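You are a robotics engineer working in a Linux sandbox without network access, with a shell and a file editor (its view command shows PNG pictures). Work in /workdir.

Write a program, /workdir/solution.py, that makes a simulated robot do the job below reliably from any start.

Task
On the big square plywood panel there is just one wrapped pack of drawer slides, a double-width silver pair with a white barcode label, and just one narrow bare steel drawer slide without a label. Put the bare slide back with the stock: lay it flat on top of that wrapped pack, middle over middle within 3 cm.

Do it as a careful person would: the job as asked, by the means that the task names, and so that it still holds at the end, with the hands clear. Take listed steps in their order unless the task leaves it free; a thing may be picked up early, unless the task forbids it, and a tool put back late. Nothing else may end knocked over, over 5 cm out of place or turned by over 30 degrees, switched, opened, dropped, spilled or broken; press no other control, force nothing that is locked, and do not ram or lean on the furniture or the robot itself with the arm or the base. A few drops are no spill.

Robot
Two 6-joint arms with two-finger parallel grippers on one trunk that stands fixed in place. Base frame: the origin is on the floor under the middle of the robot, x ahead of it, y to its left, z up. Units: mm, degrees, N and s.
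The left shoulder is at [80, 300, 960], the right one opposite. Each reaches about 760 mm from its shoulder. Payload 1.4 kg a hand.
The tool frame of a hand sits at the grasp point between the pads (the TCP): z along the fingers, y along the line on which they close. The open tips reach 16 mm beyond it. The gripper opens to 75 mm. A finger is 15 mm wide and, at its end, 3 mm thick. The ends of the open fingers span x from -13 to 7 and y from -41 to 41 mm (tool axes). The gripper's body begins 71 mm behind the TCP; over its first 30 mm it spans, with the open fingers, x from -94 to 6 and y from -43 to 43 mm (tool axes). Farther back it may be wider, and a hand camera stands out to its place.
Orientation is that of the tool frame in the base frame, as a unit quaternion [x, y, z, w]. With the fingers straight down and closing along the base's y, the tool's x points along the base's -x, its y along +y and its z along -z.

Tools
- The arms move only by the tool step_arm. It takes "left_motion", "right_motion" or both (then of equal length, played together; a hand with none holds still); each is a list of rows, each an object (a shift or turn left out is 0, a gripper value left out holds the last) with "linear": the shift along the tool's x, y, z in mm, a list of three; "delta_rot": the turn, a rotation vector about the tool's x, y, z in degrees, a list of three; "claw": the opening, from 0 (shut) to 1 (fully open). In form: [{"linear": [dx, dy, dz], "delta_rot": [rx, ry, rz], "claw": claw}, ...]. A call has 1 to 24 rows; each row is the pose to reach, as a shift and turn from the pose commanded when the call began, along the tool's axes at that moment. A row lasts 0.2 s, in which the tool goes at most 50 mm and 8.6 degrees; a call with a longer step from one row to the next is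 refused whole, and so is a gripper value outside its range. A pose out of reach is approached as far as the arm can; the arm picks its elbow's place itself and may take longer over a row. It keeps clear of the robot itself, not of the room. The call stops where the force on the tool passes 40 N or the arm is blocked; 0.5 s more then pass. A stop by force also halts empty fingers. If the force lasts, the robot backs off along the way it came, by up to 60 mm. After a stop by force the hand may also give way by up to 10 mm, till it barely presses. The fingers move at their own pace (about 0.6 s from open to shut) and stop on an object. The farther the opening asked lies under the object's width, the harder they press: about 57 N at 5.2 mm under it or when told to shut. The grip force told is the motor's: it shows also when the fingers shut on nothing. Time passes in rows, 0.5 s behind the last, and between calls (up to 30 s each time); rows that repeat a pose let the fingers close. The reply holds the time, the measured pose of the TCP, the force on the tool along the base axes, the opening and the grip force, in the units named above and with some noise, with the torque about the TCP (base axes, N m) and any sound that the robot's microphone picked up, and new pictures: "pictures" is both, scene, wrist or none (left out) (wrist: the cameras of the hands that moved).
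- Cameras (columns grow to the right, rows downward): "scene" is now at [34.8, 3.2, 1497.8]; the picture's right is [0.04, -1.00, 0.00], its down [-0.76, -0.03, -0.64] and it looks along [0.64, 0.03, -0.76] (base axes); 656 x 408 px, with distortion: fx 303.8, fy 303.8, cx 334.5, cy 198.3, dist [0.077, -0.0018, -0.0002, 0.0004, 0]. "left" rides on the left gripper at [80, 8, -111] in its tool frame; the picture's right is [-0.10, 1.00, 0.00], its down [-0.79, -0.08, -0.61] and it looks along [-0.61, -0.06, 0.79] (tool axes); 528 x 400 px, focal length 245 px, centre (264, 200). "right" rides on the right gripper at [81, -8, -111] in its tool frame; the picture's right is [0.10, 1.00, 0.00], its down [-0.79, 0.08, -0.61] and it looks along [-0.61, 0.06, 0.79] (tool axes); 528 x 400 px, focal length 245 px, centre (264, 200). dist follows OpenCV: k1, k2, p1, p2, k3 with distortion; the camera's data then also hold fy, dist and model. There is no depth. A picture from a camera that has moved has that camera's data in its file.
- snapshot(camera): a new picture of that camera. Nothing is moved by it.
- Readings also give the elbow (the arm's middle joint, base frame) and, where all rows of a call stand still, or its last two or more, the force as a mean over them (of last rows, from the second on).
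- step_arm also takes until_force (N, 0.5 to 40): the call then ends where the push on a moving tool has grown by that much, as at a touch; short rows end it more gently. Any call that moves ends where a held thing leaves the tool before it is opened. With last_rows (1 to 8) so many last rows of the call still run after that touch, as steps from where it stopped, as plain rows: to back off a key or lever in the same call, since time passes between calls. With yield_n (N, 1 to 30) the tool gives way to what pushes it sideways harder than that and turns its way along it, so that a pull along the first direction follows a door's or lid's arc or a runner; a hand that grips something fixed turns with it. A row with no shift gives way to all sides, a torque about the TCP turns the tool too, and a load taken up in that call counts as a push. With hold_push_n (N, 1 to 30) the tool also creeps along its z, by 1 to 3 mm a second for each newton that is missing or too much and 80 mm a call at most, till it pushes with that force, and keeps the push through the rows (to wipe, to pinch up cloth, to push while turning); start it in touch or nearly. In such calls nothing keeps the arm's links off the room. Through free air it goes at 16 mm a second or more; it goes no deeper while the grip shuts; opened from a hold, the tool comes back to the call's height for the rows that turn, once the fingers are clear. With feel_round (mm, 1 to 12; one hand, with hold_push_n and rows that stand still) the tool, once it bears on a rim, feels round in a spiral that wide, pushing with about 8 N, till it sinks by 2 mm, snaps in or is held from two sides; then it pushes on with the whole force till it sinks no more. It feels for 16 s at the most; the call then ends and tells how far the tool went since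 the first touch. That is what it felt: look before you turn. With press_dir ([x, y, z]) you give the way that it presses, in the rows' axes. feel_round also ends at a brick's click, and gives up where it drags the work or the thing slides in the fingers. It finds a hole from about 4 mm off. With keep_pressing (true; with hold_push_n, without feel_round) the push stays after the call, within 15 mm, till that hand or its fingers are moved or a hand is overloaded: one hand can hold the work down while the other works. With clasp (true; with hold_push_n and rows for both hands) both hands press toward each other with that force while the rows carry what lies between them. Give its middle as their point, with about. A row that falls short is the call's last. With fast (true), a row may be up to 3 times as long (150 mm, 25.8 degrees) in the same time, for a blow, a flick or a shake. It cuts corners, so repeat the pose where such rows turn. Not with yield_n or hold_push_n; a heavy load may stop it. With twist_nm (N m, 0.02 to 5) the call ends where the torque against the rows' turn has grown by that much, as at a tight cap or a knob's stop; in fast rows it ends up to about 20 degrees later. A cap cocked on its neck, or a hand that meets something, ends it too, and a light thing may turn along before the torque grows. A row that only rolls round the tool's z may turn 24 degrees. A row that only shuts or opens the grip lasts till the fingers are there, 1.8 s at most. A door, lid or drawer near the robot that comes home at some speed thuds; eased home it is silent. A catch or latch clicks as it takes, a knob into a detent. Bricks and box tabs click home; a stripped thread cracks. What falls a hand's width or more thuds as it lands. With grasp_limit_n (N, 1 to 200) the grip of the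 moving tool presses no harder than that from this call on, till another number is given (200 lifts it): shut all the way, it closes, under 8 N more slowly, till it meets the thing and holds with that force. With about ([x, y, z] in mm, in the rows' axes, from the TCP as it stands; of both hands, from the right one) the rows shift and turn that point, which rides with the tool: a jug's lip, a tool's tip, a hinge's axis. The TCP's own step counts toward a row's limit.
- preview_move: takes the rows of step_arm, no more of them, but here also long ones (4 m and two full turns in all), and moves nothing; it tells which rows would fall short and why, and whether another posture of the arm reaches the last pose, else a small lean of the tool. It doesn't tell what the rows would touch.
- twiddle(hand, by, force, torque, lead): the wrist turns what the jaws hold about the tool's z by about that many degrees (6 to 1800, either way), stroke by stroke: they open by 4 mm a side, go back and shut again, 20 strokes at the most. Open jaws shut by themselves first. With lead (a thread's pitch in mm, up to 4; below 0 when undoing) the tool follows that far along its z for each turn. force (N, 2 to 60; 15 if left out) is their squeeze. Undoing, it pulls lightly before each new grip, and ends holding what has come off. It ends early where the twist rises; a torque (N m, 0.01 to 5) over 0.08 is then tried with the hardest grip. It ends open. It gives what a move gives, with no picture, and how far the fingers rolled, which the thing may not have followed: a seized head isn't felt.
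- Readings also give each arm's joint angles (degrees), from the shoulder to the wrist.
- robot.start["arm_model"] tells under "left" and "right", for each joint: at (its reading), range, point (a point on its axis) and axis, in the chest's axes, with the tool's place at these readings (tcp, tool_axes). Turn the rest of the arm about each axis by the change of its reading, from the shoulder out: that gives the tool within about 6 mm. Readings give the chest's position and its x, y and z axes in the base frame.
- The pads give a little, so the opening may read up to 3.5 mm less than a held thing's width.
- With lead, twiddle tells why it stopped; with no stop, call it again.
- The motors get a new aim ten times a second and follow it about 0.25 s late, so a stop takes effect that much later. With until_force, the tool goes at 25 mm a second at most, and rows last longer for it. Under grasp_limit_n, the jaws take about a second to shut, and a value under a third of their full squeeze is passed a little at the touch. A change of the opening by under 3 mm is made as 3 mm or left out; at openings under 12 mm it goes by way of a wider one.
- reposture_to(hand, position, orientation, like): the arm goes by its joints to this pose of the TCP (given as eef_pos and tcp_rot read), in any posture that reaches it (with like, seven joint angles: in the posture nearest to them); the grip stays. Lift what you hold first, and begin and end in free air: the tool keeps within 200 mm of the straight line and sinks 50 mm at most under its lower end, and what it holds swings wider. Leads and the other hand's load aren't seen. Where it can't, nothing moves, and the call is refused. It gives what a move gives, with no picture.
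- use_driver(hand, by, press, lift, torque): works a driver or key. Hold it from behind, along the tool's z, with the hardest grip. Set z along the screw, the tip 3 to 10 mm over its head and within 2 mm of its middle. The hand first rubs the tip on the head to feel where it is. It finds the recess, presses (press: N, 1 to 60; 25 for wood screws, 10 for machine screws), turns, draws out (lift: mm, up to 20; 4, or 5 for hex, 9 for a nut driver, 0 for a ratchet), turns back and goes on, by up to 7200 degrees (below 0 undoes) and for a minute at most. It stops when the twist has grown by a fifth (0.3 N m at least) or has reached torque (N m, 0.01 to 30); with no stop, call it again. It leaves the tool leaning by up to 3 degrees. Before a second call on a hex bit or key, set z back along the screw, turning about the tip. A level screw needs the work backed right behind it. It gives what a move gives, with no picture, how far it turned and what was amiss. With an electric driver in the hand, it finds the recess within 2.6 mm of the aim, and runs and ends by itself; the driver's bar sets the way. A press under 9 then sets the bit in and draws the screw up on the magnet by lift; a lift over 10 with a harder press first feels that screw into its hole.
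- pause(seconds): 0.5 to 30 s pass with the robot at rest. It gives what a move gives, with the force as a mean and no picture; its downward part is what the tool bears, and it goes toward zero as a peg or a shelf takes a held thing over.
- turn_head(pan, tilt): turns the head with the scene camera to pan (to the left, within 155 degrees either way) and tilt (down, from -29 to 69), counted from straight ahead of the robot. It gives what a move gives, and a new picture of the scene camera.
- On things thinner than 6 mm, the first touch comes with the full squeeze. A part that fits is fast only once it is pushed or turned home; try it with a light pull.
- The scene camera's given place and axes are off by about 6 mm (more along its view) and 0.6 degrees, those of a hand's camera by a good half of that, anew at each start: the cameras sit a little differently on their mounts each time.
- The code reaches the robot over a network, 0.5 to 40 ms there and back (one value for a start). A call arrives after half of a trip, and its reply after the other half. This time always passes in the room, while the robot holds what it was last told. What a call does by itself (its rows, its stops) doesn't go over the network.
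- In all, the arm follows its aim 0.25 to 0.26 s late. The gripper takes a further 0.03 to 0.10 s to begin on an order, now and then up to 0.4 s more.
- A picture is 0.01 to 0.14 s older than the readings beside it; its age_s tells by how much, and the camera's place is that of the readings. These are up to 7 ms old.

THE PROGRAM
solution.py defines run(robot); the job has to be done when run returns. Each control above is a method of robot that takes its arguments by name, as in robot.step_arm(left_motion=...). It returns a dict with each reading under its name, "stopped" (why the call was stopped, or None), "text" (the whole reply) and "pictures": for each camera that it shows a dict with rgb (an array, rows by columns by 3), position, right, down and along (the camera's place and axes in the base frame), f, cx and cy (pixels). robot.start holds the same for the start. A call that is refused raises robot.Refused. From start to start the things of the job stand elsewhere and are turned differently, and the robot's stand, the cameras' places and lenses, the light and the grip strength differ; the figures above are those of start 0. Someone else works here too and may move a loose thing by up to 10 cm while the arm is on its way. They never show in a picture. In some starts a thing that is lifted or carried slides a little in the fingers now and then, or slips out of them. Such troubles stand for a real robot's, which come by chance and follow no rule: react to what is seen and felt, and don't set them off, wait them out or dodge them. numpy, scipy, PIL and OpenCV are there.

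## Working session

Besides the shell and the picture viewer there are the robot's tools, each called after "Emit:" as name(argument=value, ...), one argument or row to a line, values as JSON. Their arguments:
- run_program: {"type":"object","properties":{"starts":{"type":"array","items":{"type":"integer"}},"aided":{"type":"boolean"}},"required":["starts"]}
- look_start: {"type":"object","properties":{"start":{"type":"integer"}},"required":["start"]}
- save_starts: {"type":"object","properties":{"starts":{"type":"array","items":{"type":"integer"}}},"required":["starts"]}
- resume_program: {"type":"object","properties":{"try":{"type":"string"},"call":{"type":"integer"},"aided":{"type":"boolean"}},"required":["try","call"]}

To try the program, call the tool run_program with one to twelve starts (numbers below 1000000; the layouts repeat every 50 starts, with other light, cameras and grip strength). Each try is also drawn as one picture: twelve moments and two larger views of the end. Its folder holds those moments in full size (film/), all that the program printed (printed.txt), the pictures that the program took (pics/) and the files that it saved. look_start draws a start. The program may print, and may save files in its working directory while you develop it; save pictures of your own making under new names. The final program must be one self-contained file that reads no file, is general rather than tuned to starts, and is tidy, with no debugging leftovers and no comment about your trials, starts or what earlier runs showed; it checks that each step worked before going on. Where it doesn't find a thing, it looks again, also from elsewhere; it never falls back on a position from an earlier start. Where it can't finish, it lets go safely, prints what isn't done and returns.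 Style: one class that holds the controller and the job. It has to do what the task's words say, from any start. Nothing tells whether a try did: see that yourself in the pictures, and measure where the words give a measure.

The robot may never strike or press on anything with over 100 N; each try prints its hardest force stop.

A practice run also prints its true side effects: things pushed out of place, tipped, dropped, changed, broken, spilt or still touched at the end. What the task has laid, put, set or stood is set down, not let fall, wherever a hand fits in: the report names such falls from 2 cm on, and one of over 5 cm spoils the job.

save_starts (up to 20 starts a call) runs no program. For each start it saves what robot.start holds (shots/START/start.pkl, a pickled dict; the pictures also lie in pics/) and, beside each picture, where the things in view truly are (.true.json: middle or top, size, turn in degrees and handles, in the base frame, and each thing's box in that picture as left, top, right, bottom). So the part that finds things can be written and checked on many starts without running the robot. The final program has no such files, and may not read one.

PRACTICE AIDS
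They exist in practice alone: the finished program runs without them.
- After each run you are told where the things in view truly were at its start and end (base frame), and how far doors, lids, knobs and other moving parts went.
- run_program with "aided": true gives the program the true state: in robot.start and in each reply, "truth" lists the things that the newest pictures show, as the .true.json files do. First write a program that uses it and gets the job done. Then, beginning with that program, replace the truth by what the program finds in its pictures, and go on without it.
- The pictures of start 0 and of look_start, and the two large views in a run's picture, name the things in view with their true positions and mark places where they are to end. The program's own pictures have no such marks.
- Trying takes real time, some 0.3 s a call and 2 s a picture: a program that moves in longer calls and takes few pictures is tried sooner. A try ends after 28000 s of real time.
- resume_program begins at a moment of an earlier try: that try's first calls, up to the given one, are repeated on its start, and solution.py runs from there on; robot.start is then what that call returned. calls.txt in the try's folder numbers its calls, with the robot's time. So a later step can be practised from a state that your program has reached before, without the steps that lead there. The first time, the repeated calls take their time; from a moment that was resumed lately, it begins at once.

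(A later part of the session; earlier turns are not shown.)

View /workdir/pics/m.png

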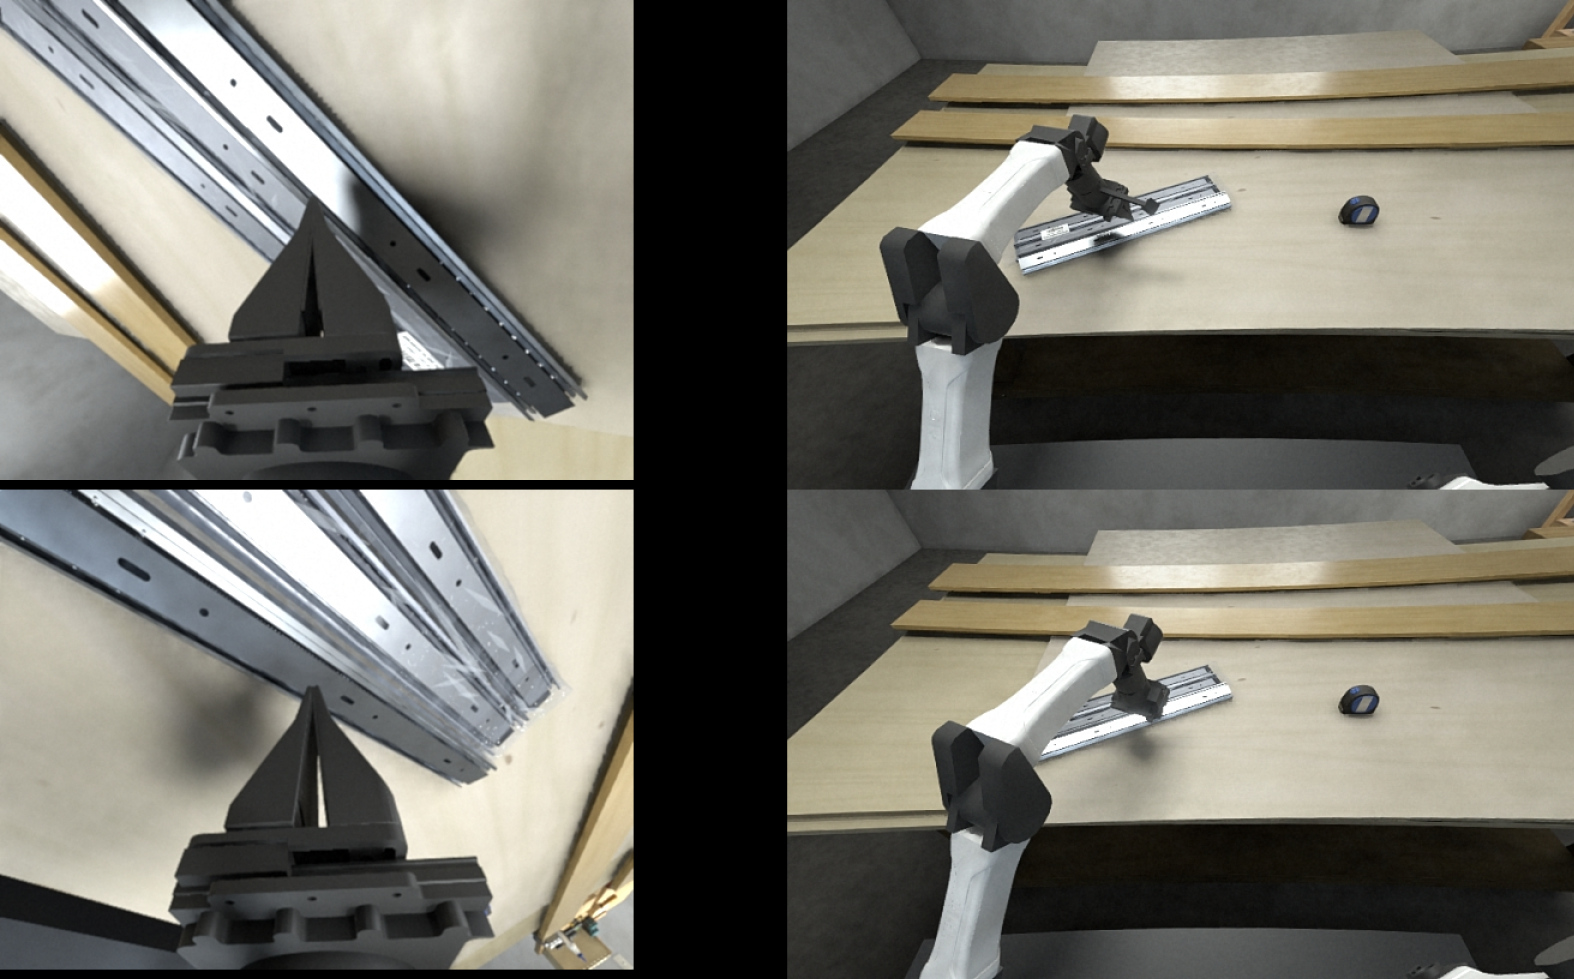

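```bash
cd /workdir/src; wc -l *.py; cat core.py
```

```text
   19 c1.py
   29 c2.py
   28 c3.py
   11 c4.py
   11 c5.py
   19 c6.py
   16 c7.py
   11 c8.py
   10 c9.py
  455 core.py
   53 dev.py
   58 dev_v1.py
   34 drop.py
   22 exp.py
   45 exp2.py
  131 job.py
  123 job_v1.py
   14 lg.py
   17 plantest.py
  286 see.py
   23 show.py
    3 summ.py
   15 v1.py
   17 v2.py
   24 v3.py
   18 v4.py
   25 vt.py
 1517 total
"""Lay the bare drawer slide on top of the wrapped pack, middle over middle."""
import contextlib

import cv2
import numpy as np
from scipy import ndimage, stats
from scipy.spatial.transform import Rotation

# The work (mm).
PANEL_Z = 932.0
SLIDE_LENGTH, SLIDE_WIDTH, SLIDE_HEIGHT = 500.0, 45.0, 13.0
PACK_LENGTH, PACK_WIDTH, PACK_HEIGHT = 505.0, 93.0, 15.0
SLIDE_SIZE = np.array([SLIDE_LENGTH, SLIDE_WIDTH, SLIDE_HEIGHT])
PACK_SIZE = np.array([PACK_LENGTH, PACK_WIDTH, PACK_HEIGHT])
PACK_TOP = PANEL_Z + PACK_HEIGHT
SLIDE_WEIGHT = 5.4

# The arms (mm). Model joints: azimuth, shoulder, elbow, wrist pitch, wrist swing, roll.
SIDES = {"left": 1, "right": -1}
SHOULDER_OFFSET, UPPER_ARM, FOREARM, WRIST, HAND, TCP_OFFSET = 20.0, 264.0, 252.3, 73.8, 167.3, 44.3
JOINT_LOW = np.array([-140.0, -80.0, 10.0, -95.0, -84.0, -115.0])
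JOINT_HIGH = np.array([140.0, 110.0, 155.0, 99.0, 84.0, 115.0])
JOINT_STIFFNESS = np.array([80.0, 80.0, 80.0, 10.0, 10.0, 10.0])
PARK_JOINTS = np.array([62.0, -8.0, 80.0, 80.0, 0.0, 30.0])
# Outer corners of the gripper's body and of its camera, in the tool frame.
HAND_HULL = np.array([[x, y, -71.0] for x in (-94, 6) for y in (-46, 46)]
                     + [[102.0, y, -100.0] for y in (-28, 28)])
# Rods (from, to, radius) that enclose the fingers, the gripper's body and the camera.
HAND_LINKS = [([0, -25, 0], [0, 25, 0], 26), ([-15, -25, -40], [-15, 25, -40], 40), ([-44, -20, -85], [-44, 20, -85], 66),
              ([-44, 0, -100], [-44, 0, -167], 52), ([-20, 0, -150], [85, 0, -115], 32)]

# The job (mm, N, degrees).
HEAD_POSES = [(0, 48), (20, 44), (-20, 44), (0, 60)]
HOVER = 42.0
CARRY_HEIGHT = 32.0
DRAG_PRESS, DRAG_SLACK = 3.0, 18.0
EDGE_MARGIN = 28.0
EASY_REACH = 490.0
TOLERANCE = 21.0
ROUNDS = 20


class Retry(Exception):
    """A step did not work out; the job looks at the scene afresh."""


class SlideStacker:
    """Controller and job.

    A bar pose is (x, y, z, heading, roll, pitch): the slide's middle as it would lie flat, the
    height of its lowest long edge, and its turns. Roll tips it about that edge. A grip is
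    (hand, lean, offset, width): the fingers close across the slide, leaning along it. With a
    width of 0 they are shut and empty, and the bar pose is that of their tips.
    """

    def __init__(self, robot):
        self.robot = robot
        self.reply = robot.start
        self.aim = {hand: self.tool_reading(hand) for hand in SIDES}
        self.load = 0.0
        self.pack = None
        self.slide = None
        self.edge = None
        self.obstacles = np.zeros((0, 2))
        self.surveyed = None
        self.bare_pack = None
        self.sight_error = np.zeros(2)
        self.lay_error = np.zeros(2)
        self.flicker = 60
        self.held = None
        self.laid = False

    # ------------------------------------------------------------------ geometry

    @staticmethod
    def unit(heading):
        angle = np.radians(heading)
        return np.stack([np.cos(angle), np.sin(angle)], -1)

    @staticmethod
    def wrap(angle, period=360.0):
        return (angle + period / 2) % period - period / 2

    @staticmethod
    def turn(axes, *angles):
        angles = np.stack(np.broadcast_arrays(*angles), -1)
        matrices = Rotation.from_euler(axes, angles.reshape(-1, len(axes)), degrees=True).as_matrix()
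        return matrices.reshape(angles.shape[:-1] + (3, 3))

    @staticmethod
    def stack(*columns):
        return np.stack(np.broadcast_arrays(*columns), -1).astype(float)

    @staticmethod
    def arm_root(hand):
        return np.array([60.0, 300.0 * SIDES[hand], 960.0])

    def joints(self, hand, position, axes):
        """Inverse kinematics; gives the joints and the span from shoulder to wrist."""
        x, y, z = axes[..., 0], axes[..., 1], axes[..., 2]
        wrist = position - HAND * z - TCP_OFFSET * x - self.arm_root(hand)
        azimuth = np.arctan2(wrist[..., 1], wrist[..., 0])
        out = self.stack(np.cos(azimuth), np.sin(azimuth), 0)
        pitch = np.arctan2((z * out).sum(-1), z[..., 2]) % (2 * np.pi)
        reach = np.hypot(wrist[..., 0], wrist[..., 1]) - SHOULDER_OFFSET - WRIST * np.sin(pitch)
        rise = wrist[..., 2] - WRIST * np.cos(pitch)
        span = np.hypot(reach, rise)
        elbow = np.arccos(np.clip((span ** 2 - UPPER_ARM ** 2 - FOREARM ** 2) / (2 * UPPER_ARM * FOREARM),
                                  -1, np.cos(np.radians(JOINT_LOW[2] + 2))))
        shoulder = np.arctan2(reach, rise) - np.arctan2(FOREARM * np.sin(elbow), UPPER_ARM + FOREARM * np.cos(elbow))
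        swing = np.arcsin(np.clip(z[..., 1] * out[..., 0] - z[..., 0] * out[..., 1], -1, 1))
        swing_axis = out * np.cos(pitch)[..., None] - self.stack(0, 0, np.sin(pitch))
        roll = np.arctan2((y * swing_axis).sum(-1), (x * swing_axis).sum(-1))
        return np.degrees(self.stack(azimuth, shoulder, elbow, pitch - shoulder - elbow, swing, roll)), span

    def forward(self, hand, joints):
        azimuth, shoulder, elbow, bend, swing, roll = np.radians(joints)
        out = np.array([np.cos(azimuth), np.sin(azimuth), 0.0])

        def link(angle):
            return out * np.sin(angle) + [0.0, 0.0, np.cos(angle)]

        pitch = shoulder + elbow + bend
        wrist = (self.arm_root(hand) + SHOULDER_OFFSET * out + UPPER_ARM * link(shoulder)
                 + FOREARM * link(shoulder + elbow) + WRIST * link(pitch))
        z = link(pitch) * np.cos(swing) + np.array([-out[1], out[0], 0.0]) * np.sin(swing)
        swing_axis = link(pitch + np.pi / 2)
        x = swing_axis * np.cos(roll) - np.cross(z, swing_axis) * np.sin(roll)
        return wrist + HAND * z + TCP_OFFSET * x, np.stack([x, np.cross(z, x), z], 1)

    def strain(self, hand, position, axes):
        """0 for an easy pose, 1 at the limit of the arm."""
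        joints, span = self.joints(hand, position, axes)
        parts = [(span - 486) / 23, (joints[..., 3] - 85) / 12, (np.abs(joints[..., 5]) - 102) / 10,
                 (np.abs(joints[..., 4]) - 60) / 15, (joints[..., 2] - 135) / 15]
        return np.maximum(np.max(parts, 0), 0)

    def seat(self, lean, offset):
        """Place of the TCP in the slide's axes, from the middle of its underside."""
        cos, sin = np.cos(np.radians(lean)), np.sin(np.radians(lean))
        return self.stack(offset - 3 * cos - 11 * sin, 0, 16 * cos + np.maximum(7 * sin, -13 * sin))

    def underside(self, bar, width=SLIDE_WIDTH):
        """Axes of the slide, and the way from the point of a bar pose to the middle of its underside."""
        axes = self.turn("ZYX", bar[..., 3], bar[..., 5], bar[..., 4])
        flat = self.turn("Z", bar[..., 3])
        return axes, np.sign(bar[..., 4:5]) * width / 2 * (axes[..., 1] - flat[..., 1])

    def tool_pose(self, grip, bar):
        _, lean, offset, width = grip
        axes, shift = self.underside(bar, width)
        position = bar[..., :3] + shift + (axes @ self.seat(lean, offset)[..., None])[..., 0]
        return position, axes @ self.turn("Y", 180.0 - lean)

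    def bar_strain(self, grip, bar):
        return self.strain(grip[0], *self.tool_pose(grip, bar))

    def hand_bottom(self, grip, bar):
        position, axes = self.tool_pose(grip, bar)
        return position[..., 2] + (axes[..., 2, :] @ HAND_HULL.T).min(-1)

    def gap(self, bar, points, length=SLIDE_LENGTH, width=SLIDE_WIDTH):
        """Distance from a bar's outline to the nearest of the points."""
        if not len(points):
            return np.full(bar.shape[:-1], np.inf)
        away = points - bar[..., None, :2]
        along = np.abs((away * self.unit(bar[..., None, 3])).sum(-1)) - length / 2
        across = np.abs((away * self.unit(bar[..., None, 3] + 90)).sum(-1)) - width / 2
        return np.hypot(np.maximum(along, 0), np.maximum(across, 0)).min(-1)

    def outline(self, bar, length, width):
        grid = self.stack(np.linspace(-length / 2, length / 2, 21)[:, None], [-width / 2, 0, width / 2])
        return bar[:2] + grid.reshape(-1, 2) @ np.array([self.unit(bar[3]), self.unit(bar[3] + 90)])

    def inside_edge(self, point):
        """How far a point lies behind the panel's front edge."""
        return point[..., 0] - self.edge[0] - self.edge[1] * point[..., 1]

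    # ------------------------------------------------------------------ motion

    def tool_reading(self, hand):
        return (np.array(self.reply[hand + "_eef_pos"], float),
                Rotation.from_quat(self.reply[hand + "_tcp_rot"]).as_matrix())

    def bar_reading(self, grip, near):
        position, axes = self.tool_reading(grip[0])
        heading, pitch, roll = Rotation.from_matrix(axes @ self.turn("Y", grip[1] - 180.0)).as_euler("ZYX", degrees=True)
        bar = np.array([0, 0, 0, near[3] + self.wrap(heading - near[3]), roll, pitch])
        bar[:3] = position - self.tool_pose(grip, bar)[0]
        return bar

    def motor_aim(self, hand, position, axes, load):
        """The command, within the joints' ranges, under which the soft arm bears a load at this pose."""
        joints = np.clip(self.joints(hand, position, axes)[0], JOINT_LOW, JOINT_HIGH)
        height = self.forward(hand, joints)[0][2]
        levers = np.array([self.forward(hand, joints + step)[0][2] - height for step in 0.01 * np.eye(6)])
        sag = np.degrees(load * levers / 1000 / np.radians(0.01) / JOINT_STIFFNESS)
        return self.forward(hand, np.clip(joints + sag, JOINT_LOW, JOINT_HIGH))

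    def play(self, hand, poses, step=30.0, claw=None, pictures=None, rest=0):
        """Run the tool through poses, at most step mm a row."""
        rows, last = [], self.aim[hand]
        for position, axes in poses:
            turn = Rotation.from_matrix(last[1].T @ axes).as_rotvec(degrees=True)
            count = int(max(np.linalg.norm(position - last[0]) / step, np.linalg.norm(turn) / min(step / 4, 7.5))) + 1
            rows += [(last[0] + (position - last[0]) * part,
                      last[1] @ Rotation.from_rotvec(turn * part, degrees=True).as_matrix())
                     for part in np.arange(1, count + 1) / count]
            last = (position, axes)
        rows += [last] * rest
        for first in range(0, len(rows), 24):
            origin, frame = self.aim[hand]
            chunk = rows[first:first + 24]
            motion = [{"linear": (frame.T @ (position - origin)).tolist(),
                       "delta_rot": Rotation.from_matrix(frame.T @ axes).as_rotvec(degrees=True).tolist(),
                       **({} if claw is None else {"claw": claw})} for position, axes in chunk]
            wanted = {"pictures": pictures} if pictures and first + 24 >= len(rows) else {}
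            self.reply = self.robot.step_arm(**{hand + "_motion": motion}, **wanted)
            self.aim[hand] = chunk[-1]
            if self.reply["stopped"] or "out of reach" in self.reply["text"]:
                self.aim[hand] = self.tool_reading(hand)
            if self.reply["stopped"]:
                raise Retry(self.reply["stopped"])

    def transit(self, hand, joints, **options):
        """Move the empty hand by its joints, high over the panel."""
        start = self.joints(hand, *self.aim[hand])[0]
        count = int(np.abs(joints - start).sum() / 9) + 2
        floor = min(self.aim[hand][0][2], self.forward(hand, joints)[0][2])
        poses = []
        for part in np.arange(1, count + 1) / count:
            position, axes = self.forward(hand, start + (joints - start) * part)
            if part < 1:
                position[2] = max(position[2], min(floor + 300 * min(part, 1 - part), PANEL_Z + 125))
            poses.append(self.motor_aim(hand, position, axes, 0.0))
        self.play(hand, poses, step=45.0, **options)

    def park(self, hand):
        """Take a hand to its place beside the trunk, out of the camera's view."""
        side = SIDES[hand]
        joints = PARK_JOINTS * [side, 1, 1, 1, side, side]
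        home = self.forward(hand, joints)
        position, axes = self.aim[hand]
        if np.linalg.norm(home[0] - position) < 5:
            return
        if position[2] < PANEL_Z + 40:
            self.play(hand, [self.motor_aim(hand, position + [0, 0, rise], axes, 0.0)
                             for rise in np.linspace(0, PANEL_Z + 70 - position[2], 5)[1:]])
        self.transit(hand, joints)
        self.reply = self.robot.reposture_to(hand=hand, position=home[0].tolist(),
                                             orientation=Rotation.from_matrix(home[1]).as_quat().tolist(),
                                             like=self.reply[hand + "_joint angles"])
        self.aim[hand] = home

    def move(self, grip, bars, load=0.0, step=12.0, **options):
        """Take the hand through bar poses, while the load that it makes up for goes over to load."""
        bars = np.atleast_2d(bars)
        loads = np.linspace(self.load, load, min(len(bars), 3) + 1)[1:]
        poses = [self.motor_aim(grip[0], *self.tool_pose(grip, bar), loads[min(index, len(loads) - 1)])
                 for index, bar in enumerate(bars)]
        self.load = load
        self.play(grip[0], poses, step=step, **options)

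    def settle(self, grip, bar, load=0.0, **options):
        """Go to a bar pose and take out the error that the readings show; gives the trim used."""
        self.move(grip, bar, load)
        trim = np.clip(bar - self.bar_reading(grip, bar), [-15, -15, -15, -4, -4, -4], [15, 15, 15, 4, 4, 4])
        self.move(grip, bar + trim, load, **options)
        return trim

    def touch_down(self, grip, bar, **options):
        """Lower the hand till it lags behind its command, so that it rests lightly on what is below."""
        bar = bar.copy()
        self.move(grip, bar + [0, 0, 8, 0, 0, 0], self.load, step=30.0 if self.load else 10.0)
        bar[2] -= 6
        give = 4 + 0.012 * np.linalg.norm(bar[:2] - self.arm_root(grip[0])[:2])
        for _ in range(5):
            self.move(grip, bar, -1.0, step=8.0)
            lag = self.bar_reading(grip, bar)[2] - bar[2]
            if lag > give:
                bar[2] += lag - give
                self.move(grip, bar, -1.0, step=8.0, **options)
                return bar
            bar[2] -= max(give - lag + 2, 7)
        raise Retry("nothing was felt under the hand")

    def set_fingers(self, hand, opening, **options):
        self.play(hand, [self.aim[hand]], claw=opening / 75.0, **options)

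    def holding(self, hand):
        return SLIDE_WIDTH / 2 < self.reply[hand + "_grip_width"] < SLIDE_WIDTH + 4

    # ------------------------------------------------------------------ planning

    def grasp_options(self, grip, spots, heading):
        """Cost and roll of the best way to take a slide that lies at each of the spots."""
        rolls = np.array([0, -4, 4, -8, 8, -11, 11])
        bars = self.stack(spots[:, None, 0], spots[:, None, 1], PANEL_Z, heading, rolls, 0)
        strain = self.bar_strain(grip, bars)
        above = np.min([self.bar_strain(grip, bars + [0, 0, HOVER, 0, extra, 0]) for extra in (-14, 0, 14)], 0)
        cost = 25 * strain ** 2 + 8 * above ** 2 + 0.25 * rolls ** 2 + 0.004 * grip[1] ** 2 + 60 * (np.abs(rolls) > 8)
        cost[(strain > 1) | (above > 1.2)] = np.inf
        palms = spots + grip[2] * self.unit(heading)
        fingers = palms[:, None] + self.stack([-12, 12, -12, 12], [-41, -41, 41, 41]) @ self.turn("Z", -heading)[:2, :2]
        cost[(self.pack_gap(fingers) < 8) & (self.pack_gap(palms[:, None]) + self.pack_gap(spots[:, None]) > 0)] = np.inf
        cost[self.gap(self.stack(*palms.T, 0, heading), self.obstacles, 200, 100) < 10] = np.inf
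        return cost.min(1), rolls[cost.argmin(1)]

    def laying_option(self, grip, heading):
        """Cost and bar pose of the best way to lay the slide on the pack: in line, and little tipped."""
        skew, roll, short = np.meshgrid([0, -4, 4, -15, 15, -30, 30, -50, 50, -70, 70, 90],
                                        np.arange(-68, 69, 2), [0, 6, 12], indexing="ij")
        final = heading + self.wrap(self.pack[3] + skew - heading, 180)
        toward = self.arm_root(grip[0])[:2] - self.pack[:2]
        spot = self.pack[:2] - self.lay_error + short[..., None] * toward / np.linalg.norm(toward)
        bars = self.stack(spot[..., 0], spot[..., 1], PACK_TOP, final, roll, 0)
        strain = self.bar_strain(grip, bars)
        cost = (0.7 * np.abs(roll) + 1.2 * np.maximum(np.abs(roll) - 50, 0) + 4 * np.abs(skew)
                + 2.5 * short + 30 * strain ** 2)
        cost[(strain > 1) | (self.hand_bottom(grip, bars) < PACK_TOP + 6)] = np.inf
        best = np.unravel_index(cost.argmin(), cost.shape)
        return cost[best], bars[best]

    def grips(self, offsets=(0,)):
        for hand in SIDES:
            for heading in self.slide[3] + np.array([0, 180]):
                for lean in range(-30, 36, 5):
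                    for offset in offsets:
                        yield (hand, lean, offset, SLIDE_WIDTH), self.wrap(heading)

    def free_spots(self):
        """Places on the panel to which the slide can be moved straight, without turning it."""
        along, across = np.meshgrid(np.arange(-340, 341, 20), [0, -20, -40, -70, -110, 15, 50], indexing="ij")
        heading = self.slide[3]
        inward = self.unit(heading + 90) * np.sign(self.unit(heading + 90)[0])
        moves = along.reshape(-1, 1) * self.unit(heading) + across.reshape(-1, 1) * inward
        ways = self.slide[:2] + moves[:, None] * np.linspace(0.2, 1, 5)[:, None]
        bars = self.stack(ways[..., 0], ways[..., 1], 0, heading, 0, 0)
        things = np.vstack([self.obstacles, self.outline(self.pack, PACK_LENGTH + 40, PACK_WIDTH + 8)])
        free = self.gap(bars, things).min(1) >= min(25, self.gap(self.slide, things) - 1)
        free &= self.inside_edge(ways[:, -1]) >= min(45, self.inside_edge(self.slide) - 3)
        free &= (np.linalg.norm(moves, axis=1) > 25) & (self.clearance(bars[:, -1]) > 12)
        effort = 0.03 * np.abs(along) + 0.1 * np.abs(across)
        return ways[free, -1], effort.ravel()[free]

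    def plan(self):
        """The next thing to do: lay the slide on the pack, or first shift it to where that is easier."""
        spots, effort = self.free_spots()
        spots = np.vstack([self.slide[:2], spots])
        worth = np.full(len(spots), np.inf)
        flat = self.slide[2] == PACK_TOP or self.clearance(self.slide) > 0
        best = (np.inf, None)
        for grip, heading in self.grips():
            laying, goal = self.laying_option(grip, heading)
            if np.isfinite(laying):
                taking, rolls = self.grasp_options(grip, spots, heading)
                worth = np.minimum(worth, taking + laying)
                if flat and taking[0] + laying < best[0]:
                    start = self.stack(*self.slide[:3], heading, rolls[0], 0)
                    best = (taking[0] + laying, (self.lay, grip, start, goal))
        worth[1:] += effort + 22
        useful = np.r_[0, 1 + np.flatnonzero(worth[1:] < best[0])]
        if len(useful) > 1:
            for grip, heading in self.grips((0, -60, 60, -110, 110, -160, 160, -195, 195, -225, 225)):
                if np.isinf(self.grasp_options(grip, spots[:1], heading)[0][0]):
                    continue
                taking, rolls = self.grasp_options(grip, spots[useful], heading)
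                cost = worth[useful] + 0.5 * (taking + taking[0]) + 0.02 * abs(grip[2])
                pick = 1 + cost[1:].argmin()
                if cost[pick] < best[0]:
                    start = self.stack(*self.slide[:3], heading, rolls[0], 0)
                    goal = self.stack(*spots[useful[pick]], PANEL_Z, heading, rolls[pick], 0)
                    best = (cost[pick], (self.shift, grip, start, goal))
        return best

    def tipped(self, grip, bars):
        """The way through bars with the least roll that keeps it in reach; the first and last roll stay."""
        rolls = np.arange(-70, 71, 2.0)
        grid = np.repeat(bars[:, None], len(rolls), 1)
        grid[..., 4] = rolls
        strain = self.bar_strain(grip, grid)
        cost = 60 * strain ** 2 + 0.05 * np.abs(rolls)
        bend = 0.1 * (rolls[:, None] - rolls) ** 2
        total, choices = 0.1 * (rolls - bars[0, 4]) ** 2, []
        for row in cost[1:]:
            choices.append((total + bend).argmin(1))
            total = (total + bend).min(1) + row
        index = [np.abs(rolls - bars[-1, 4]).argmin()]
        for choice in reversed(choices):
            index.insert(0, choice[index[0]])
        way = bars.copy()
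        way[1:-1, 4] = rolls[index[1:-1]]
        return way, strain[np.arange(len(bars)), index].max()

    def route(self, grip, start, goal):
        """Bar poses that lift the slide and carry it over the goal, clear of what stands about."""
        robot_parts = np.array([[150.0, y] for y in range(-400, 401, 50)])
        things = np.vstack([self.obstacles, robot_parts])
        lifted, above = self.off_edge(start), self.hover(grip, goal, CARRY_HEIGHT - 0.3 * max(abs(goal[4]) - 35, 0))
        lifted[2] = above[2]
        along = self.unit(start[3]) * ((goal - start)[:2] @ self.unit(start[3]))
        best = (np.inf, None)
        for shift in ((goal - lifted)[:2] / 2, along, (goal - lifted)[:2] - along):
            for turned in (0.5, 0.0, 1.0):
                via = lifted + self.stack(*shift, 0, turned * (goal - start)[3], 0, 0)
                corners = np.array([start, lifted, via, above])
                length = np.r_[0, np.cumsum(np.linalg.norm(np.diff(corners, axis=0) * [1, 1, 2, 4, 0, 0], axis=1) + 1)]
                marks = np.unique(np.r_[np.arange(0, length[-1] - 5, 17.0), length[-1]])
                way, strain = self.tipped(grip, np.array([np.interp(marks, length, column) for column in corners.T]).T)
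                cost = (5 * max(70 - self.gap(way, things).min(), 0) + 200 * max(strain - 1, 0)
                        + 0.05 * length[-1] + 0.1 * np.abs(way[:, 4]).mean())
                if cost < best[0]:
                    best = (cost, way)
        return best[1]

    def off_edge(self, bar):
        """The bar pose moved in from the panel's edge, so that a slide that slips there stays on the panel."""
        return bar + [np.clip(55 - self.inside_edge(bar), 0, 25), 0, 0, 0, 0, 0]

    def hover(self, grip, bar, height):
        """The pose that high over a bar pose, rolled as far as the arm needs."""
        bars = bar + self.stack(0, 0, height, 0, np.arange(-16, 17, 2), 0)
        return bars[(self.bar_strain(grip, bars) ** 2 + 0.04 * np.abs(bars[:, 4] - bar[4])).argmin()]

    def pointer(self, tips):
        """Grip and bar poses with which the shut fingers best follow these places, or None."""
        best = (np.inf, None)
        for hand in SIDES:
            grip = (hand, 0, 0, 0.0)
            out = tips[0, :2] - self.arm_root(hand)[:2]
            for side in (1, -1):
                for roll in range(0, 67, 3):
                    bars = self.stack(*tips.T, np.degrees(np.arctan2(out[1], out[0])) - 90 * side, roll * side, 0)
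                    above = self.bar_strain(grip, self.hover(grip, bars[0], HOVER))
                    strain = max(self.bar_strain(grip, bars).max(), above - 0.2)
                    cost = 60 * strain ** 2 + roll + 0.01 * np.linalg.norm(out)
                    if strain <= 1 and cost < best[0]:
                        best = (cost, (grip, bars))
        return best[1]

    def drag_way(self):
        """The move across itself that brings the slide nearer to an arm and clear of the pack, or None."""
        lengths = np.r_[0, np.arange(10, 131, 5), -np.arange(10, 131, 5)]
        moves = lengths[:, None] * self.unit(self.slide[3] + 90)
        ways = self.slide[:2] + moves[:, None] * np.linspace(0.2, 1, 5)[:, None]
        bars = self.stack(ways[..., 0], ways[..., 1], 0, self.slide[3], 0, 0)
        ends, room = ways[:, -1], self.clearance(bars)
        cost = (np.maximum(ends[:, 0] - EASY_REACH, 0) + 0.5 * np.maximum(50 - self.inside_edge(ends), 0)
                + 3 * np.maximum(45 - room[:, -1], 0) + 0.1 * np.abs(lengths))
        allowed = (self.inside_edge(ends) >= EDGE_MARGIN) & (self.gap(bars, self.obstacles).min(1) > 15)
        allowed &= room.min(1) >= min(room[0, 0], 15)
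        if self.slide[2] < PACK_TOP and room[0, 0] == 0:
            allowed &= self.pack_gap(ways[:, :1]) > self.pack_gap(ways[0, :1])
        cost[1:][~allowed[1:]] = np.inf
        return moves[cost.argmin()] if cost.argmin() else None
```

```bash
cd /workdir/src; cat see.py
```

```text
    # ------------------------------------------------------------------ seeing

    @staticmethod
    def sample(picture, image, points):
        """Values of an image at the places where points of the room show in it; 0 outside."""
        away = points - np.asarray(picture["position"])
        depth = np.maximum(away @ picture["along"], 1.0)
        x, y = away @ picture["right"] / depth, away @ picture["down"] / depth
        k1, k2, p1, p2, k3 = picture.get("dist", [0.0] * 5)
        square = np.minimum(x * x + y * y, 4.0)
        gain = 1 + square * (k1 + square * (k2 + square * k3))
        column = picture["cx"] + picture["f"] * (x * gain + 2 * p1 * x * y + p2 * (square + 2 * x * x))
        row = picture["cy"] + picture.get("fy", picture["f"]) * (y * gain + 2 * p2 * x * y + p1 * (square + 2 * y * y))
        return ndimage.map_coordinates(image, [row, column], order=1)

    @staticmethod
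    def rays(picture):
        """Unit direction of each pixel in the base frame."""
        height, width = picture["rgb"].shape[:2]
        pixels = np.dstack(np.meshgrid(np.arange(width), np.arange(height))).astype(float)
        lens = np.array([[picture["f"], 0, picture["cx"]], [0, picture["fy"], picture["cy"]], [0, 0, 1]])
        flat = cv2.undistortPoints(pixels.reshape(-1, 1, 2), lens, np.array(picture["dist"], float))
        rays = flat.reshape(height, width, 2) @ np.array([picture["right"], picture["down"]]) + picture["along"]
        return rays / np.linalg.norm(rays, axis=-1, keepdims=True)

    @staticmethod
    def ground(view, z):
        """Where each pixel's ray meets the level z."""
        return view["position"] + view["rays"] * (z - view["position"][2]) / np.minimum(view["rays"][..., 2:], -0.01)

    def covered(self, view, bar, size, margin):
        """Pixels in which a box at a bar pose shows."""
        axes, shift = self.underside(bar)
        origin = (view["position"] - bar[:3] - shift) @ axes - [0, 0, size[2] / 2]
        rays = view["rays"] @ axes + 1e-9
        first, second = ((side * (size / 2 + margin) - origin) / rays for side in (-1, 1))
        return np.minimum(first, second).max(-1) < np.maximum(first, second).min(-1)

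    def behind_arms(self, view):
        """Pixels that the arms may hide, from a chain of balls along each."""
        hidden = np.zeros(view["rays"].shape[:2], bool)
        for hand in SIDES:
            position, axes = self.tool_reading(hand)
            azimuth, *bends = self.joints(hand, position, axes)[0][:4]
            frame = self.turn("ZY", azimuth, sum(bends))
            swing = position + axes @ [-TCP_OFFSET, 0, -HAND]
            wrist = swing - WRIST * frame[:, 2]
            elbow = np.array(self.reply[hand + "_elbow"], float)
            bend = elbow + 0.3 * (wrist - elbow) + [0, 0, 55]
            links = [(self.arm_root(hand), elbow, 70), (elbow, bend, 72), (bend, wrist + [0, 0, 15], 52),
                     (elbow + frame @ [0, 25, 0] + [0, 0, 60], elbow - frame @ [0, 25, 0] + [0, 0, 60], 62),
                     (wrist, swing, 60), (swing, swing - 70 * frame[:, 0], 50)]
            links += [(position + axes @ start, position + axes @ end, radius) for start, end, radius in HAND_LINKS]
            for start, end, radius in links:
                for centre in np.linspace(start, end, int(np.linalg.norm(end - start) / radius * 1.6) + 2):
                    away = centre - view["position"]
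                    hidden |= view["rays"] @ away > np.sqrt(max(away @ away - radius ** 2, 0))
        return hidden

    def read_scene(self):
        """The newest scene picture with, per pixel, its brightness against the plywood and its
        evidence for steel: 1 for steel, -1 for wood, 0 where it is dark or hidden."""
        view = dict(self.reply["pictures"]["scene"])
        view["position"] = np.array(view["position"], float)
        view["rays"] = self.rays(view)
        view["open"] = ~self.behind_arms(view)
        rgb = cv2.GaussianBlur(view["rgb"].astype(np.float32), (0, 0), 0.6) + 6
        light, blue = np.log(rgb).mean(-1), np.log(rgb[..., 2] / rgb[..., 0])
        x, y, _ = np.moveaxis(self.ground(view, PANEL_Z), -1, 0)
        middle = view["open"] & (np.abs(x - 690) < 160) & (np.abs(y + 60) < 360)
        if middle.sum() < 300:
            raise Retry("the panel is not in view")
        blue -= np.quantile(blue[middle], 0.4)
        view["light"] = light - np.median(light[middle & (blue < 0.02)])
        view["detail"] = light - cv2.GaussianBlur(light, (0, 0), 1.5)
        samples = blue[middle & (blue > 0.1) & (view["light"] > -1)]
        contrast = np.clip(np.median(samples), 0.14, 0.35) if len(samples) > 100 else 0.2
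        steel = np.clip((blue / contrast - 0.52) / 0.35, -1, 1)
        glare = (rgb.min(-1) > 240) & (view["light"] > 0.15)
        steel[glare] = np.maximum(steel[glare], 0.4)
        view["steel"] = steel * np.clip((view["light"] + 1.6) / 0.4, 0, 1) * view["open"]
        self.edge = self.edge or self.find_edge(view)
        view["steel"] *= self.inside_edge(self.ground(view, PANEL_Z)) > 0
        return view

    def search(self, view, evidence, size):
        """Rough bar pose at which a flat box of this size gathers the most evidence."""
        cell = 5.0
        x, y = np.meshgrid(np.arange(150, 1150, cell), np.arange(-750, 750, cell), indexing="ij")
        plan = self.sample(view, evidence, self.stack(x, y, PANEL_Z + size[2] / 2)).astype(np.float32)
        offsets = self.stack(*np.meshgrid(*[np.arange(-55, 56) * cell] * 2, indexing="ij"))
        best = (-np.inf, None)
        for heading in np.arange(0, 180, 3.0):
            outside = np.maximum(np.abs(offsets @ self.unit(heading)) - size[0] / 2,
                                 np.abs(offsets @ self.unit(heading + 90)) - size[1] / 2 - 5)
            kernel = (outside < 0) - 0.6 * ((outside >= 0) & (outside < 12))
            score = cv2.filter2D(plan, -1, kernel.astype(np.float32), borderType=cv2.BORDER_CONSTANT)
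            score[x > 950] = -np.inf
            peak = np.unravel_index(score.argmax(), score.shape)
            if score[peak] > best[0]:
                best = (score[peak], self.stack(x[peak], y[peak], PANEL_Z, heading, 0, 0))
        return best[1]

    def refine(self, bar, card, score, reach):
        """Shift and turn a bar pose, coarse to fine, till the points of a card that rides with it score best."""
        start = bar
        for _ in range(12):
            steps = np.stack(np.meshgrid(*[np.linspace(-reach, reach, 5)] * 3), -1).reshape(-1, 3)
            spots = bar[:2] + steps[:, :2] @ np.array([self.unit(bar[3]), self.unit(bar[3] + 90)])
            bars = self.stack(*spots.T, bar[2], bar[3] + steps[:, 2] / 5, bar[4], bar[5])
            drift = np.linalg.norm((bars - start)[:, :4] * [1, 1, 0, 3], axis=1)
            best = (score(bars[:, None, :3] + card @ self.turn("Z", -bars[:, 3])) - 6e-5 * drift).argmax()
            bar = bars[best]
            if np.abs(steps[best]).max() < reach:
                reach *= 0.4
            if reach < 0.6:
                break
        return bar

    def fit(self, view, evidence, bar, size, reach=12.0):
        """The bar pose at which a box's outline holds the evidence and its rim holds none, and the mean inside."""
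        ends = size[0] / 2 + np.arange(-19.5, 48, 3.0)
        along = np.r_[-ends[::-1], np.linspace(-1, 1, 30) * (size[0] / 2 - 30), ends]
        card = self.stack(along[:, None], np.arange(-100, 101, 2.5), size[2] / 2)
        rays = bar[:3] + card @ self.turn("Z", -bar[3]) - view["position"]
        sight = {"position": view["position"], "rays": rays}
        inside, near = (self.covered(sight, bar, size, margin) for margin in (0.0, np.array([18, 9, 0])))
        area = np.gradient(along)[:, None] * near
        weights = (np.where(inside, area, -area) / area[inside].sum())[near]
        card = card[near]
        bar = self.refine(bar, card, lambda points: self.sample(view, evidence, points) @ weights, reach)
        return bar, self.sample(view, evidence, bar[:3] + card @ self.turn("Z", -bar[3])) @ np.maximum(weights, 0)

    def follow_pack(self, view, bar):
        """The pose near a bar pose at which the pack looks most as it did when bare, and the share that does."""
        before, pose, _ = self.bare_pack
        card = self.stack(np.linspace(-265, 265, 60)[:, None], np.arange(-58, 59, 3.0), PACK_HEIGHT - 3).reshape(-1, 3)
        detail = self.sample(before, before["detail"], pose[:3] + card @ self.turn("Z", -pose[3]))
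        shown = self.sample(view, view["open"].astype(float), bar[:3] + card @ self.turn("Z", -bar[3])) > 0.9
        shown &= np.abs(detail) > 0.04
        if shown.sum() < 30:
            return bar, 0.0
        card, detail = card[shown], detail[shown]

        def likeness(points):
            return np.exp(-((self.sample(view, view["detail"], points) - detail) / 0.04) ** 2).mean(-1)

        bar = self.refine(bar, card, likeness, 5.0)
        return bar, likeness(bar[:3] + card @ self.turn("Z", -bar[3]))

    def slide_evidence(self, view):
        """Evidence for the slide: steel beside the pack and, on the pack, detail that it did not show when bare."""
        evidence = view["steel"].copy()
        on_pack = self.covered(view, self.pack, PACK_SIZE, 2.0)
        evidence[on_pack] = -0.5
        if self.bare_pack is not None:
            before, pose, _ = self.bare_pack
            points = (self.ground(view, PACK_TOP - 3) - self.pack[:3]) @ self.turn("Z", self.pack[3] - pose[3])
            change = np.abs(view["detail"] - self.sample(before, before["detail"], points + pose[:3]))
            change = ndimage.grey_closing(cv2.GaussianBlur(change, (0, 0), 0.7), 7)[on_pack]
            level = max(0.03, 0.5 * np.quantile(change[view["open"][on_pack]], 0.75))
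            evidence[on_pack] = np.clip(2 * (change / level - 1), -0.6, 1)
        return evidence * view["open"]

    def find_edge(self, view):
        """Line of the panel's front edge, where the dark below gives way to plywood."""
        x, y = np.meshgrid(np.arange(220.0, 720.0), np.arange(-520.0, 330.0, 10))
        points = self.stack(x, y, PANEL_Z)
        light, steel = (self.sample(view, view[name], points) for name in ("light", "steel"))
        wood = ndimage.minimum_filter1d(((light > -0.5) & (steel < -0.3)).astype(int), 12, origin=-6)
        rows, first = np.arange(len(x)), wood.argmax(1)
        clean = (first > 14) & (light[rows, first - 14] < -0.7) & (steel[rows, first - 14] < 0.5)
        if clean.sum() < 10:
            raise Retry("the panel's edge was not found")
        slope, offset = stats.siegelslopes(x[rows, first][clean], y[clean, 0])
        return offset, slope

    def find_obstacles(self, view):
        """Points of the other things that stand on the panel."""
        points = self.ground(view, PANEL_Z + 25)
        other = view["open"] & ((view["steel"] > 0.5) | (view["light"] < -0.9))
        other &= (self.inside_edge(points) > 40) & (points[..., 0] < 900) & (np.abs(points[..., 1]) < 700)
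        other &= ~self.covered(view, self.slide, SLIDE_SIZE, 14) & ~self.covered(view, self.pack, PACK_SIZE, 14)
        other = ndimage.binary_opening(other, np.ones((4, 4)))
        return np.unique(np.round(points[other][:, :2] / 15), axis=0) * 15

    def pack_gap(self, points):
        """Distance from the pack's outline to the nearest of the points."""
        return self.gap(self.pack, points, PACK_LENGTH, PACK_WIDTH)

    def clearance(self, bars):
        """Distance between the pack and a slide at each bar pose."""
        return self.gap(bars, self.outline(self.pack, PACK_LENGTH, PACK_WIDTH))

    def locate(self, view):
        """Find the pack and the slide in a view of the whole panel."""
        pack, likeness = self.follow_pack(view, self.pack) if self.bare_pack else (None, 0.0)
        if likeness < 0.3 or self.fit(view, view["steel"], pack, PACK_SIZE, reach=0.5)[1] < self.bare_pack[2] - 0.05:
            pack, match = self.fit(view, view["steel"], self.search(view, view["steel"], PACK_SIZE), PACK_SIZE)
            if match < 0.5:
                raise Retry("the pack was not found")
            if self.bare_pack:
                pack[3] = self.pack[3] + self.wrap(pack[3] - self.pack[3], 180)
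                pack = self.follow_pack(view, pack)[0]
        self.pack = pack
        evidence = self.slide_evidence(view)
        slide, match = self.fit(view, evidence, self.search(view, evidence, SLIDE_SIZE), SLIDE_SIZE)
        sight = (slide[:3] - view["position"]) / (PANEL_Z - view["position"][2])
        raised = slide + self.stack(*(sight * PACK_HEIGHT), 0, 0, 0)
        if self.pack_gap(raised[None, :2]) == 0:
            slide, match = self.fit(view, evidence, raised, SLIDE_SIZE, reach=20.0)
        elif self.clearance(slide) == 0:
            slide[:2] = (slide[:2] + raised[:2]) / 2
        if match < 0.25:
            raise Retry("the slide was not found")
        self.match = match
        self.slide = slide
        if self.bare_pack is None or self.clearance(slide) > 30:
            self.bare_pack = (view, pack, self.fit(view, view["steel"], pack, PACK_SIZE, reach=0.5)[1])
        self.obstacles = self.find_obstacles(view)
        self.surveyed = view

    def survey(self):
        """Look at the panel with the arms out of the way, from other sides too if need be."""
        for hand in SIDES:
            self.park(hand)
        for pan, tilt in HEAD_POSES:
            self.reply = self.robot.turn_head(pan=pan, tilt=tilt)
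            try:
                return self.locate(self.read_scene())
            except Retry as problem:
                print("Looking again:", problem)
        raise Retry("the slide and the pack are not both in sight")

    def disturbed(self, carried=None):
        """Whether steel has come or gone since the survey, other than by the slide's being carried to a bar pose."""
        view = self.read_scene()
        points = self.ground(view, PANEL_Z)
        flipped = view["steel"] * self.surveyed["steel"] < -0.5
        flipped &= (points[..., 0] < 1000) & (np.abs(points[..., 1]) < 650)
        for hand in SIDES:
            position, axes = self.tool_reading(hand)
            flipped &= np.linalg.norm((points - position + 50 * axes[:, 2])[..., :2], axis=-1) > 130
        if carried is not None:
            flipped &= ~np.where(view["steel"] > 0, self.covered(view, carried, SLIDE_SIZE, 45.0),
                                 self.covered(view, self.slide, SLIDE_SIZE, 15.0))
        count = ndimage.binary_opening(flipped, np.ones((3, 3))).sum()
        self.count = count
        if count <= self.flicker:
            return False
        self.flicker *= 2
        return True

    def sight_slide(self, hand, spot):
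        """Measure with the hand camera how far across the slide lies from where the scene camera put it.

        The slide shows as two bands rich in edges, with a plain middle and plain ground outside.
        On the pack, whose slides look the same, the last measure stays.
        """
        if self.pack_gap(spot[None]) < SLIDE_WIDTH / 2 + 10:
            return
        picture = self.reply["pictures"][hand]
        light = np.log(cv2.GaussianBlur(picture["rgb"].astype(np.float32), (0, 0), 0.7).mean(-1) + 12)
        heading = self.slide[3] + 180 * (self.unit(self.slide[3]) @ self.aim[hand][1][:2, 0] > 0)
        along = np.arange(-60.0, 50.0, 2)
        along = along[np.abs(along + (spot - self.slide[:2]) @ self.unit(heading)) < SLIDE_LENGTH / 2 - 20]
        across = np.arange(-75.0, 75.1, 0.5)
        offsets = np.arange(-32.0, 32.5, 0.5)
        side = self.unit(heading + 90)
        best = (0.4, None)
        for skew in np.arange(-7, 7.5, 1.0):
            x, y = np.moveaxis(spot + along[:, None, None] * self.unit(heading + skew) + across[:, None] * side, -1, 0)
            strip = self.sample(picture, light, self.stack(x, y, PANEL_Z + SLIDE_HEIGHT - 2))
            edges = np.tanh(np.abs(np.median(np.gradient(strip, axis=1), 0)) / 0.035)
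            for scale in np.arange(0.85, 1.2, 0.04):
                def band(low, high):
                    return np.interp(offsets[:, None] + scale * np.linspace(low, high, 20), across, edges).mean(1)

                rails = np.array([band(-24, -12), band(12, 24)])
                score = rails.min(0) + 0.5 * rails.mean(0) - band(-8, 8) - 0.4 * (band(-34, -27) + band(27, 34))
                if score.max() > best[0]:
                    best = (score.max(), offsets[score.argmax()])
        self.match = best[0]
        if best[1] is not None:
            self.sight_error += (best[1] - self.sight_error @ side) * side
```

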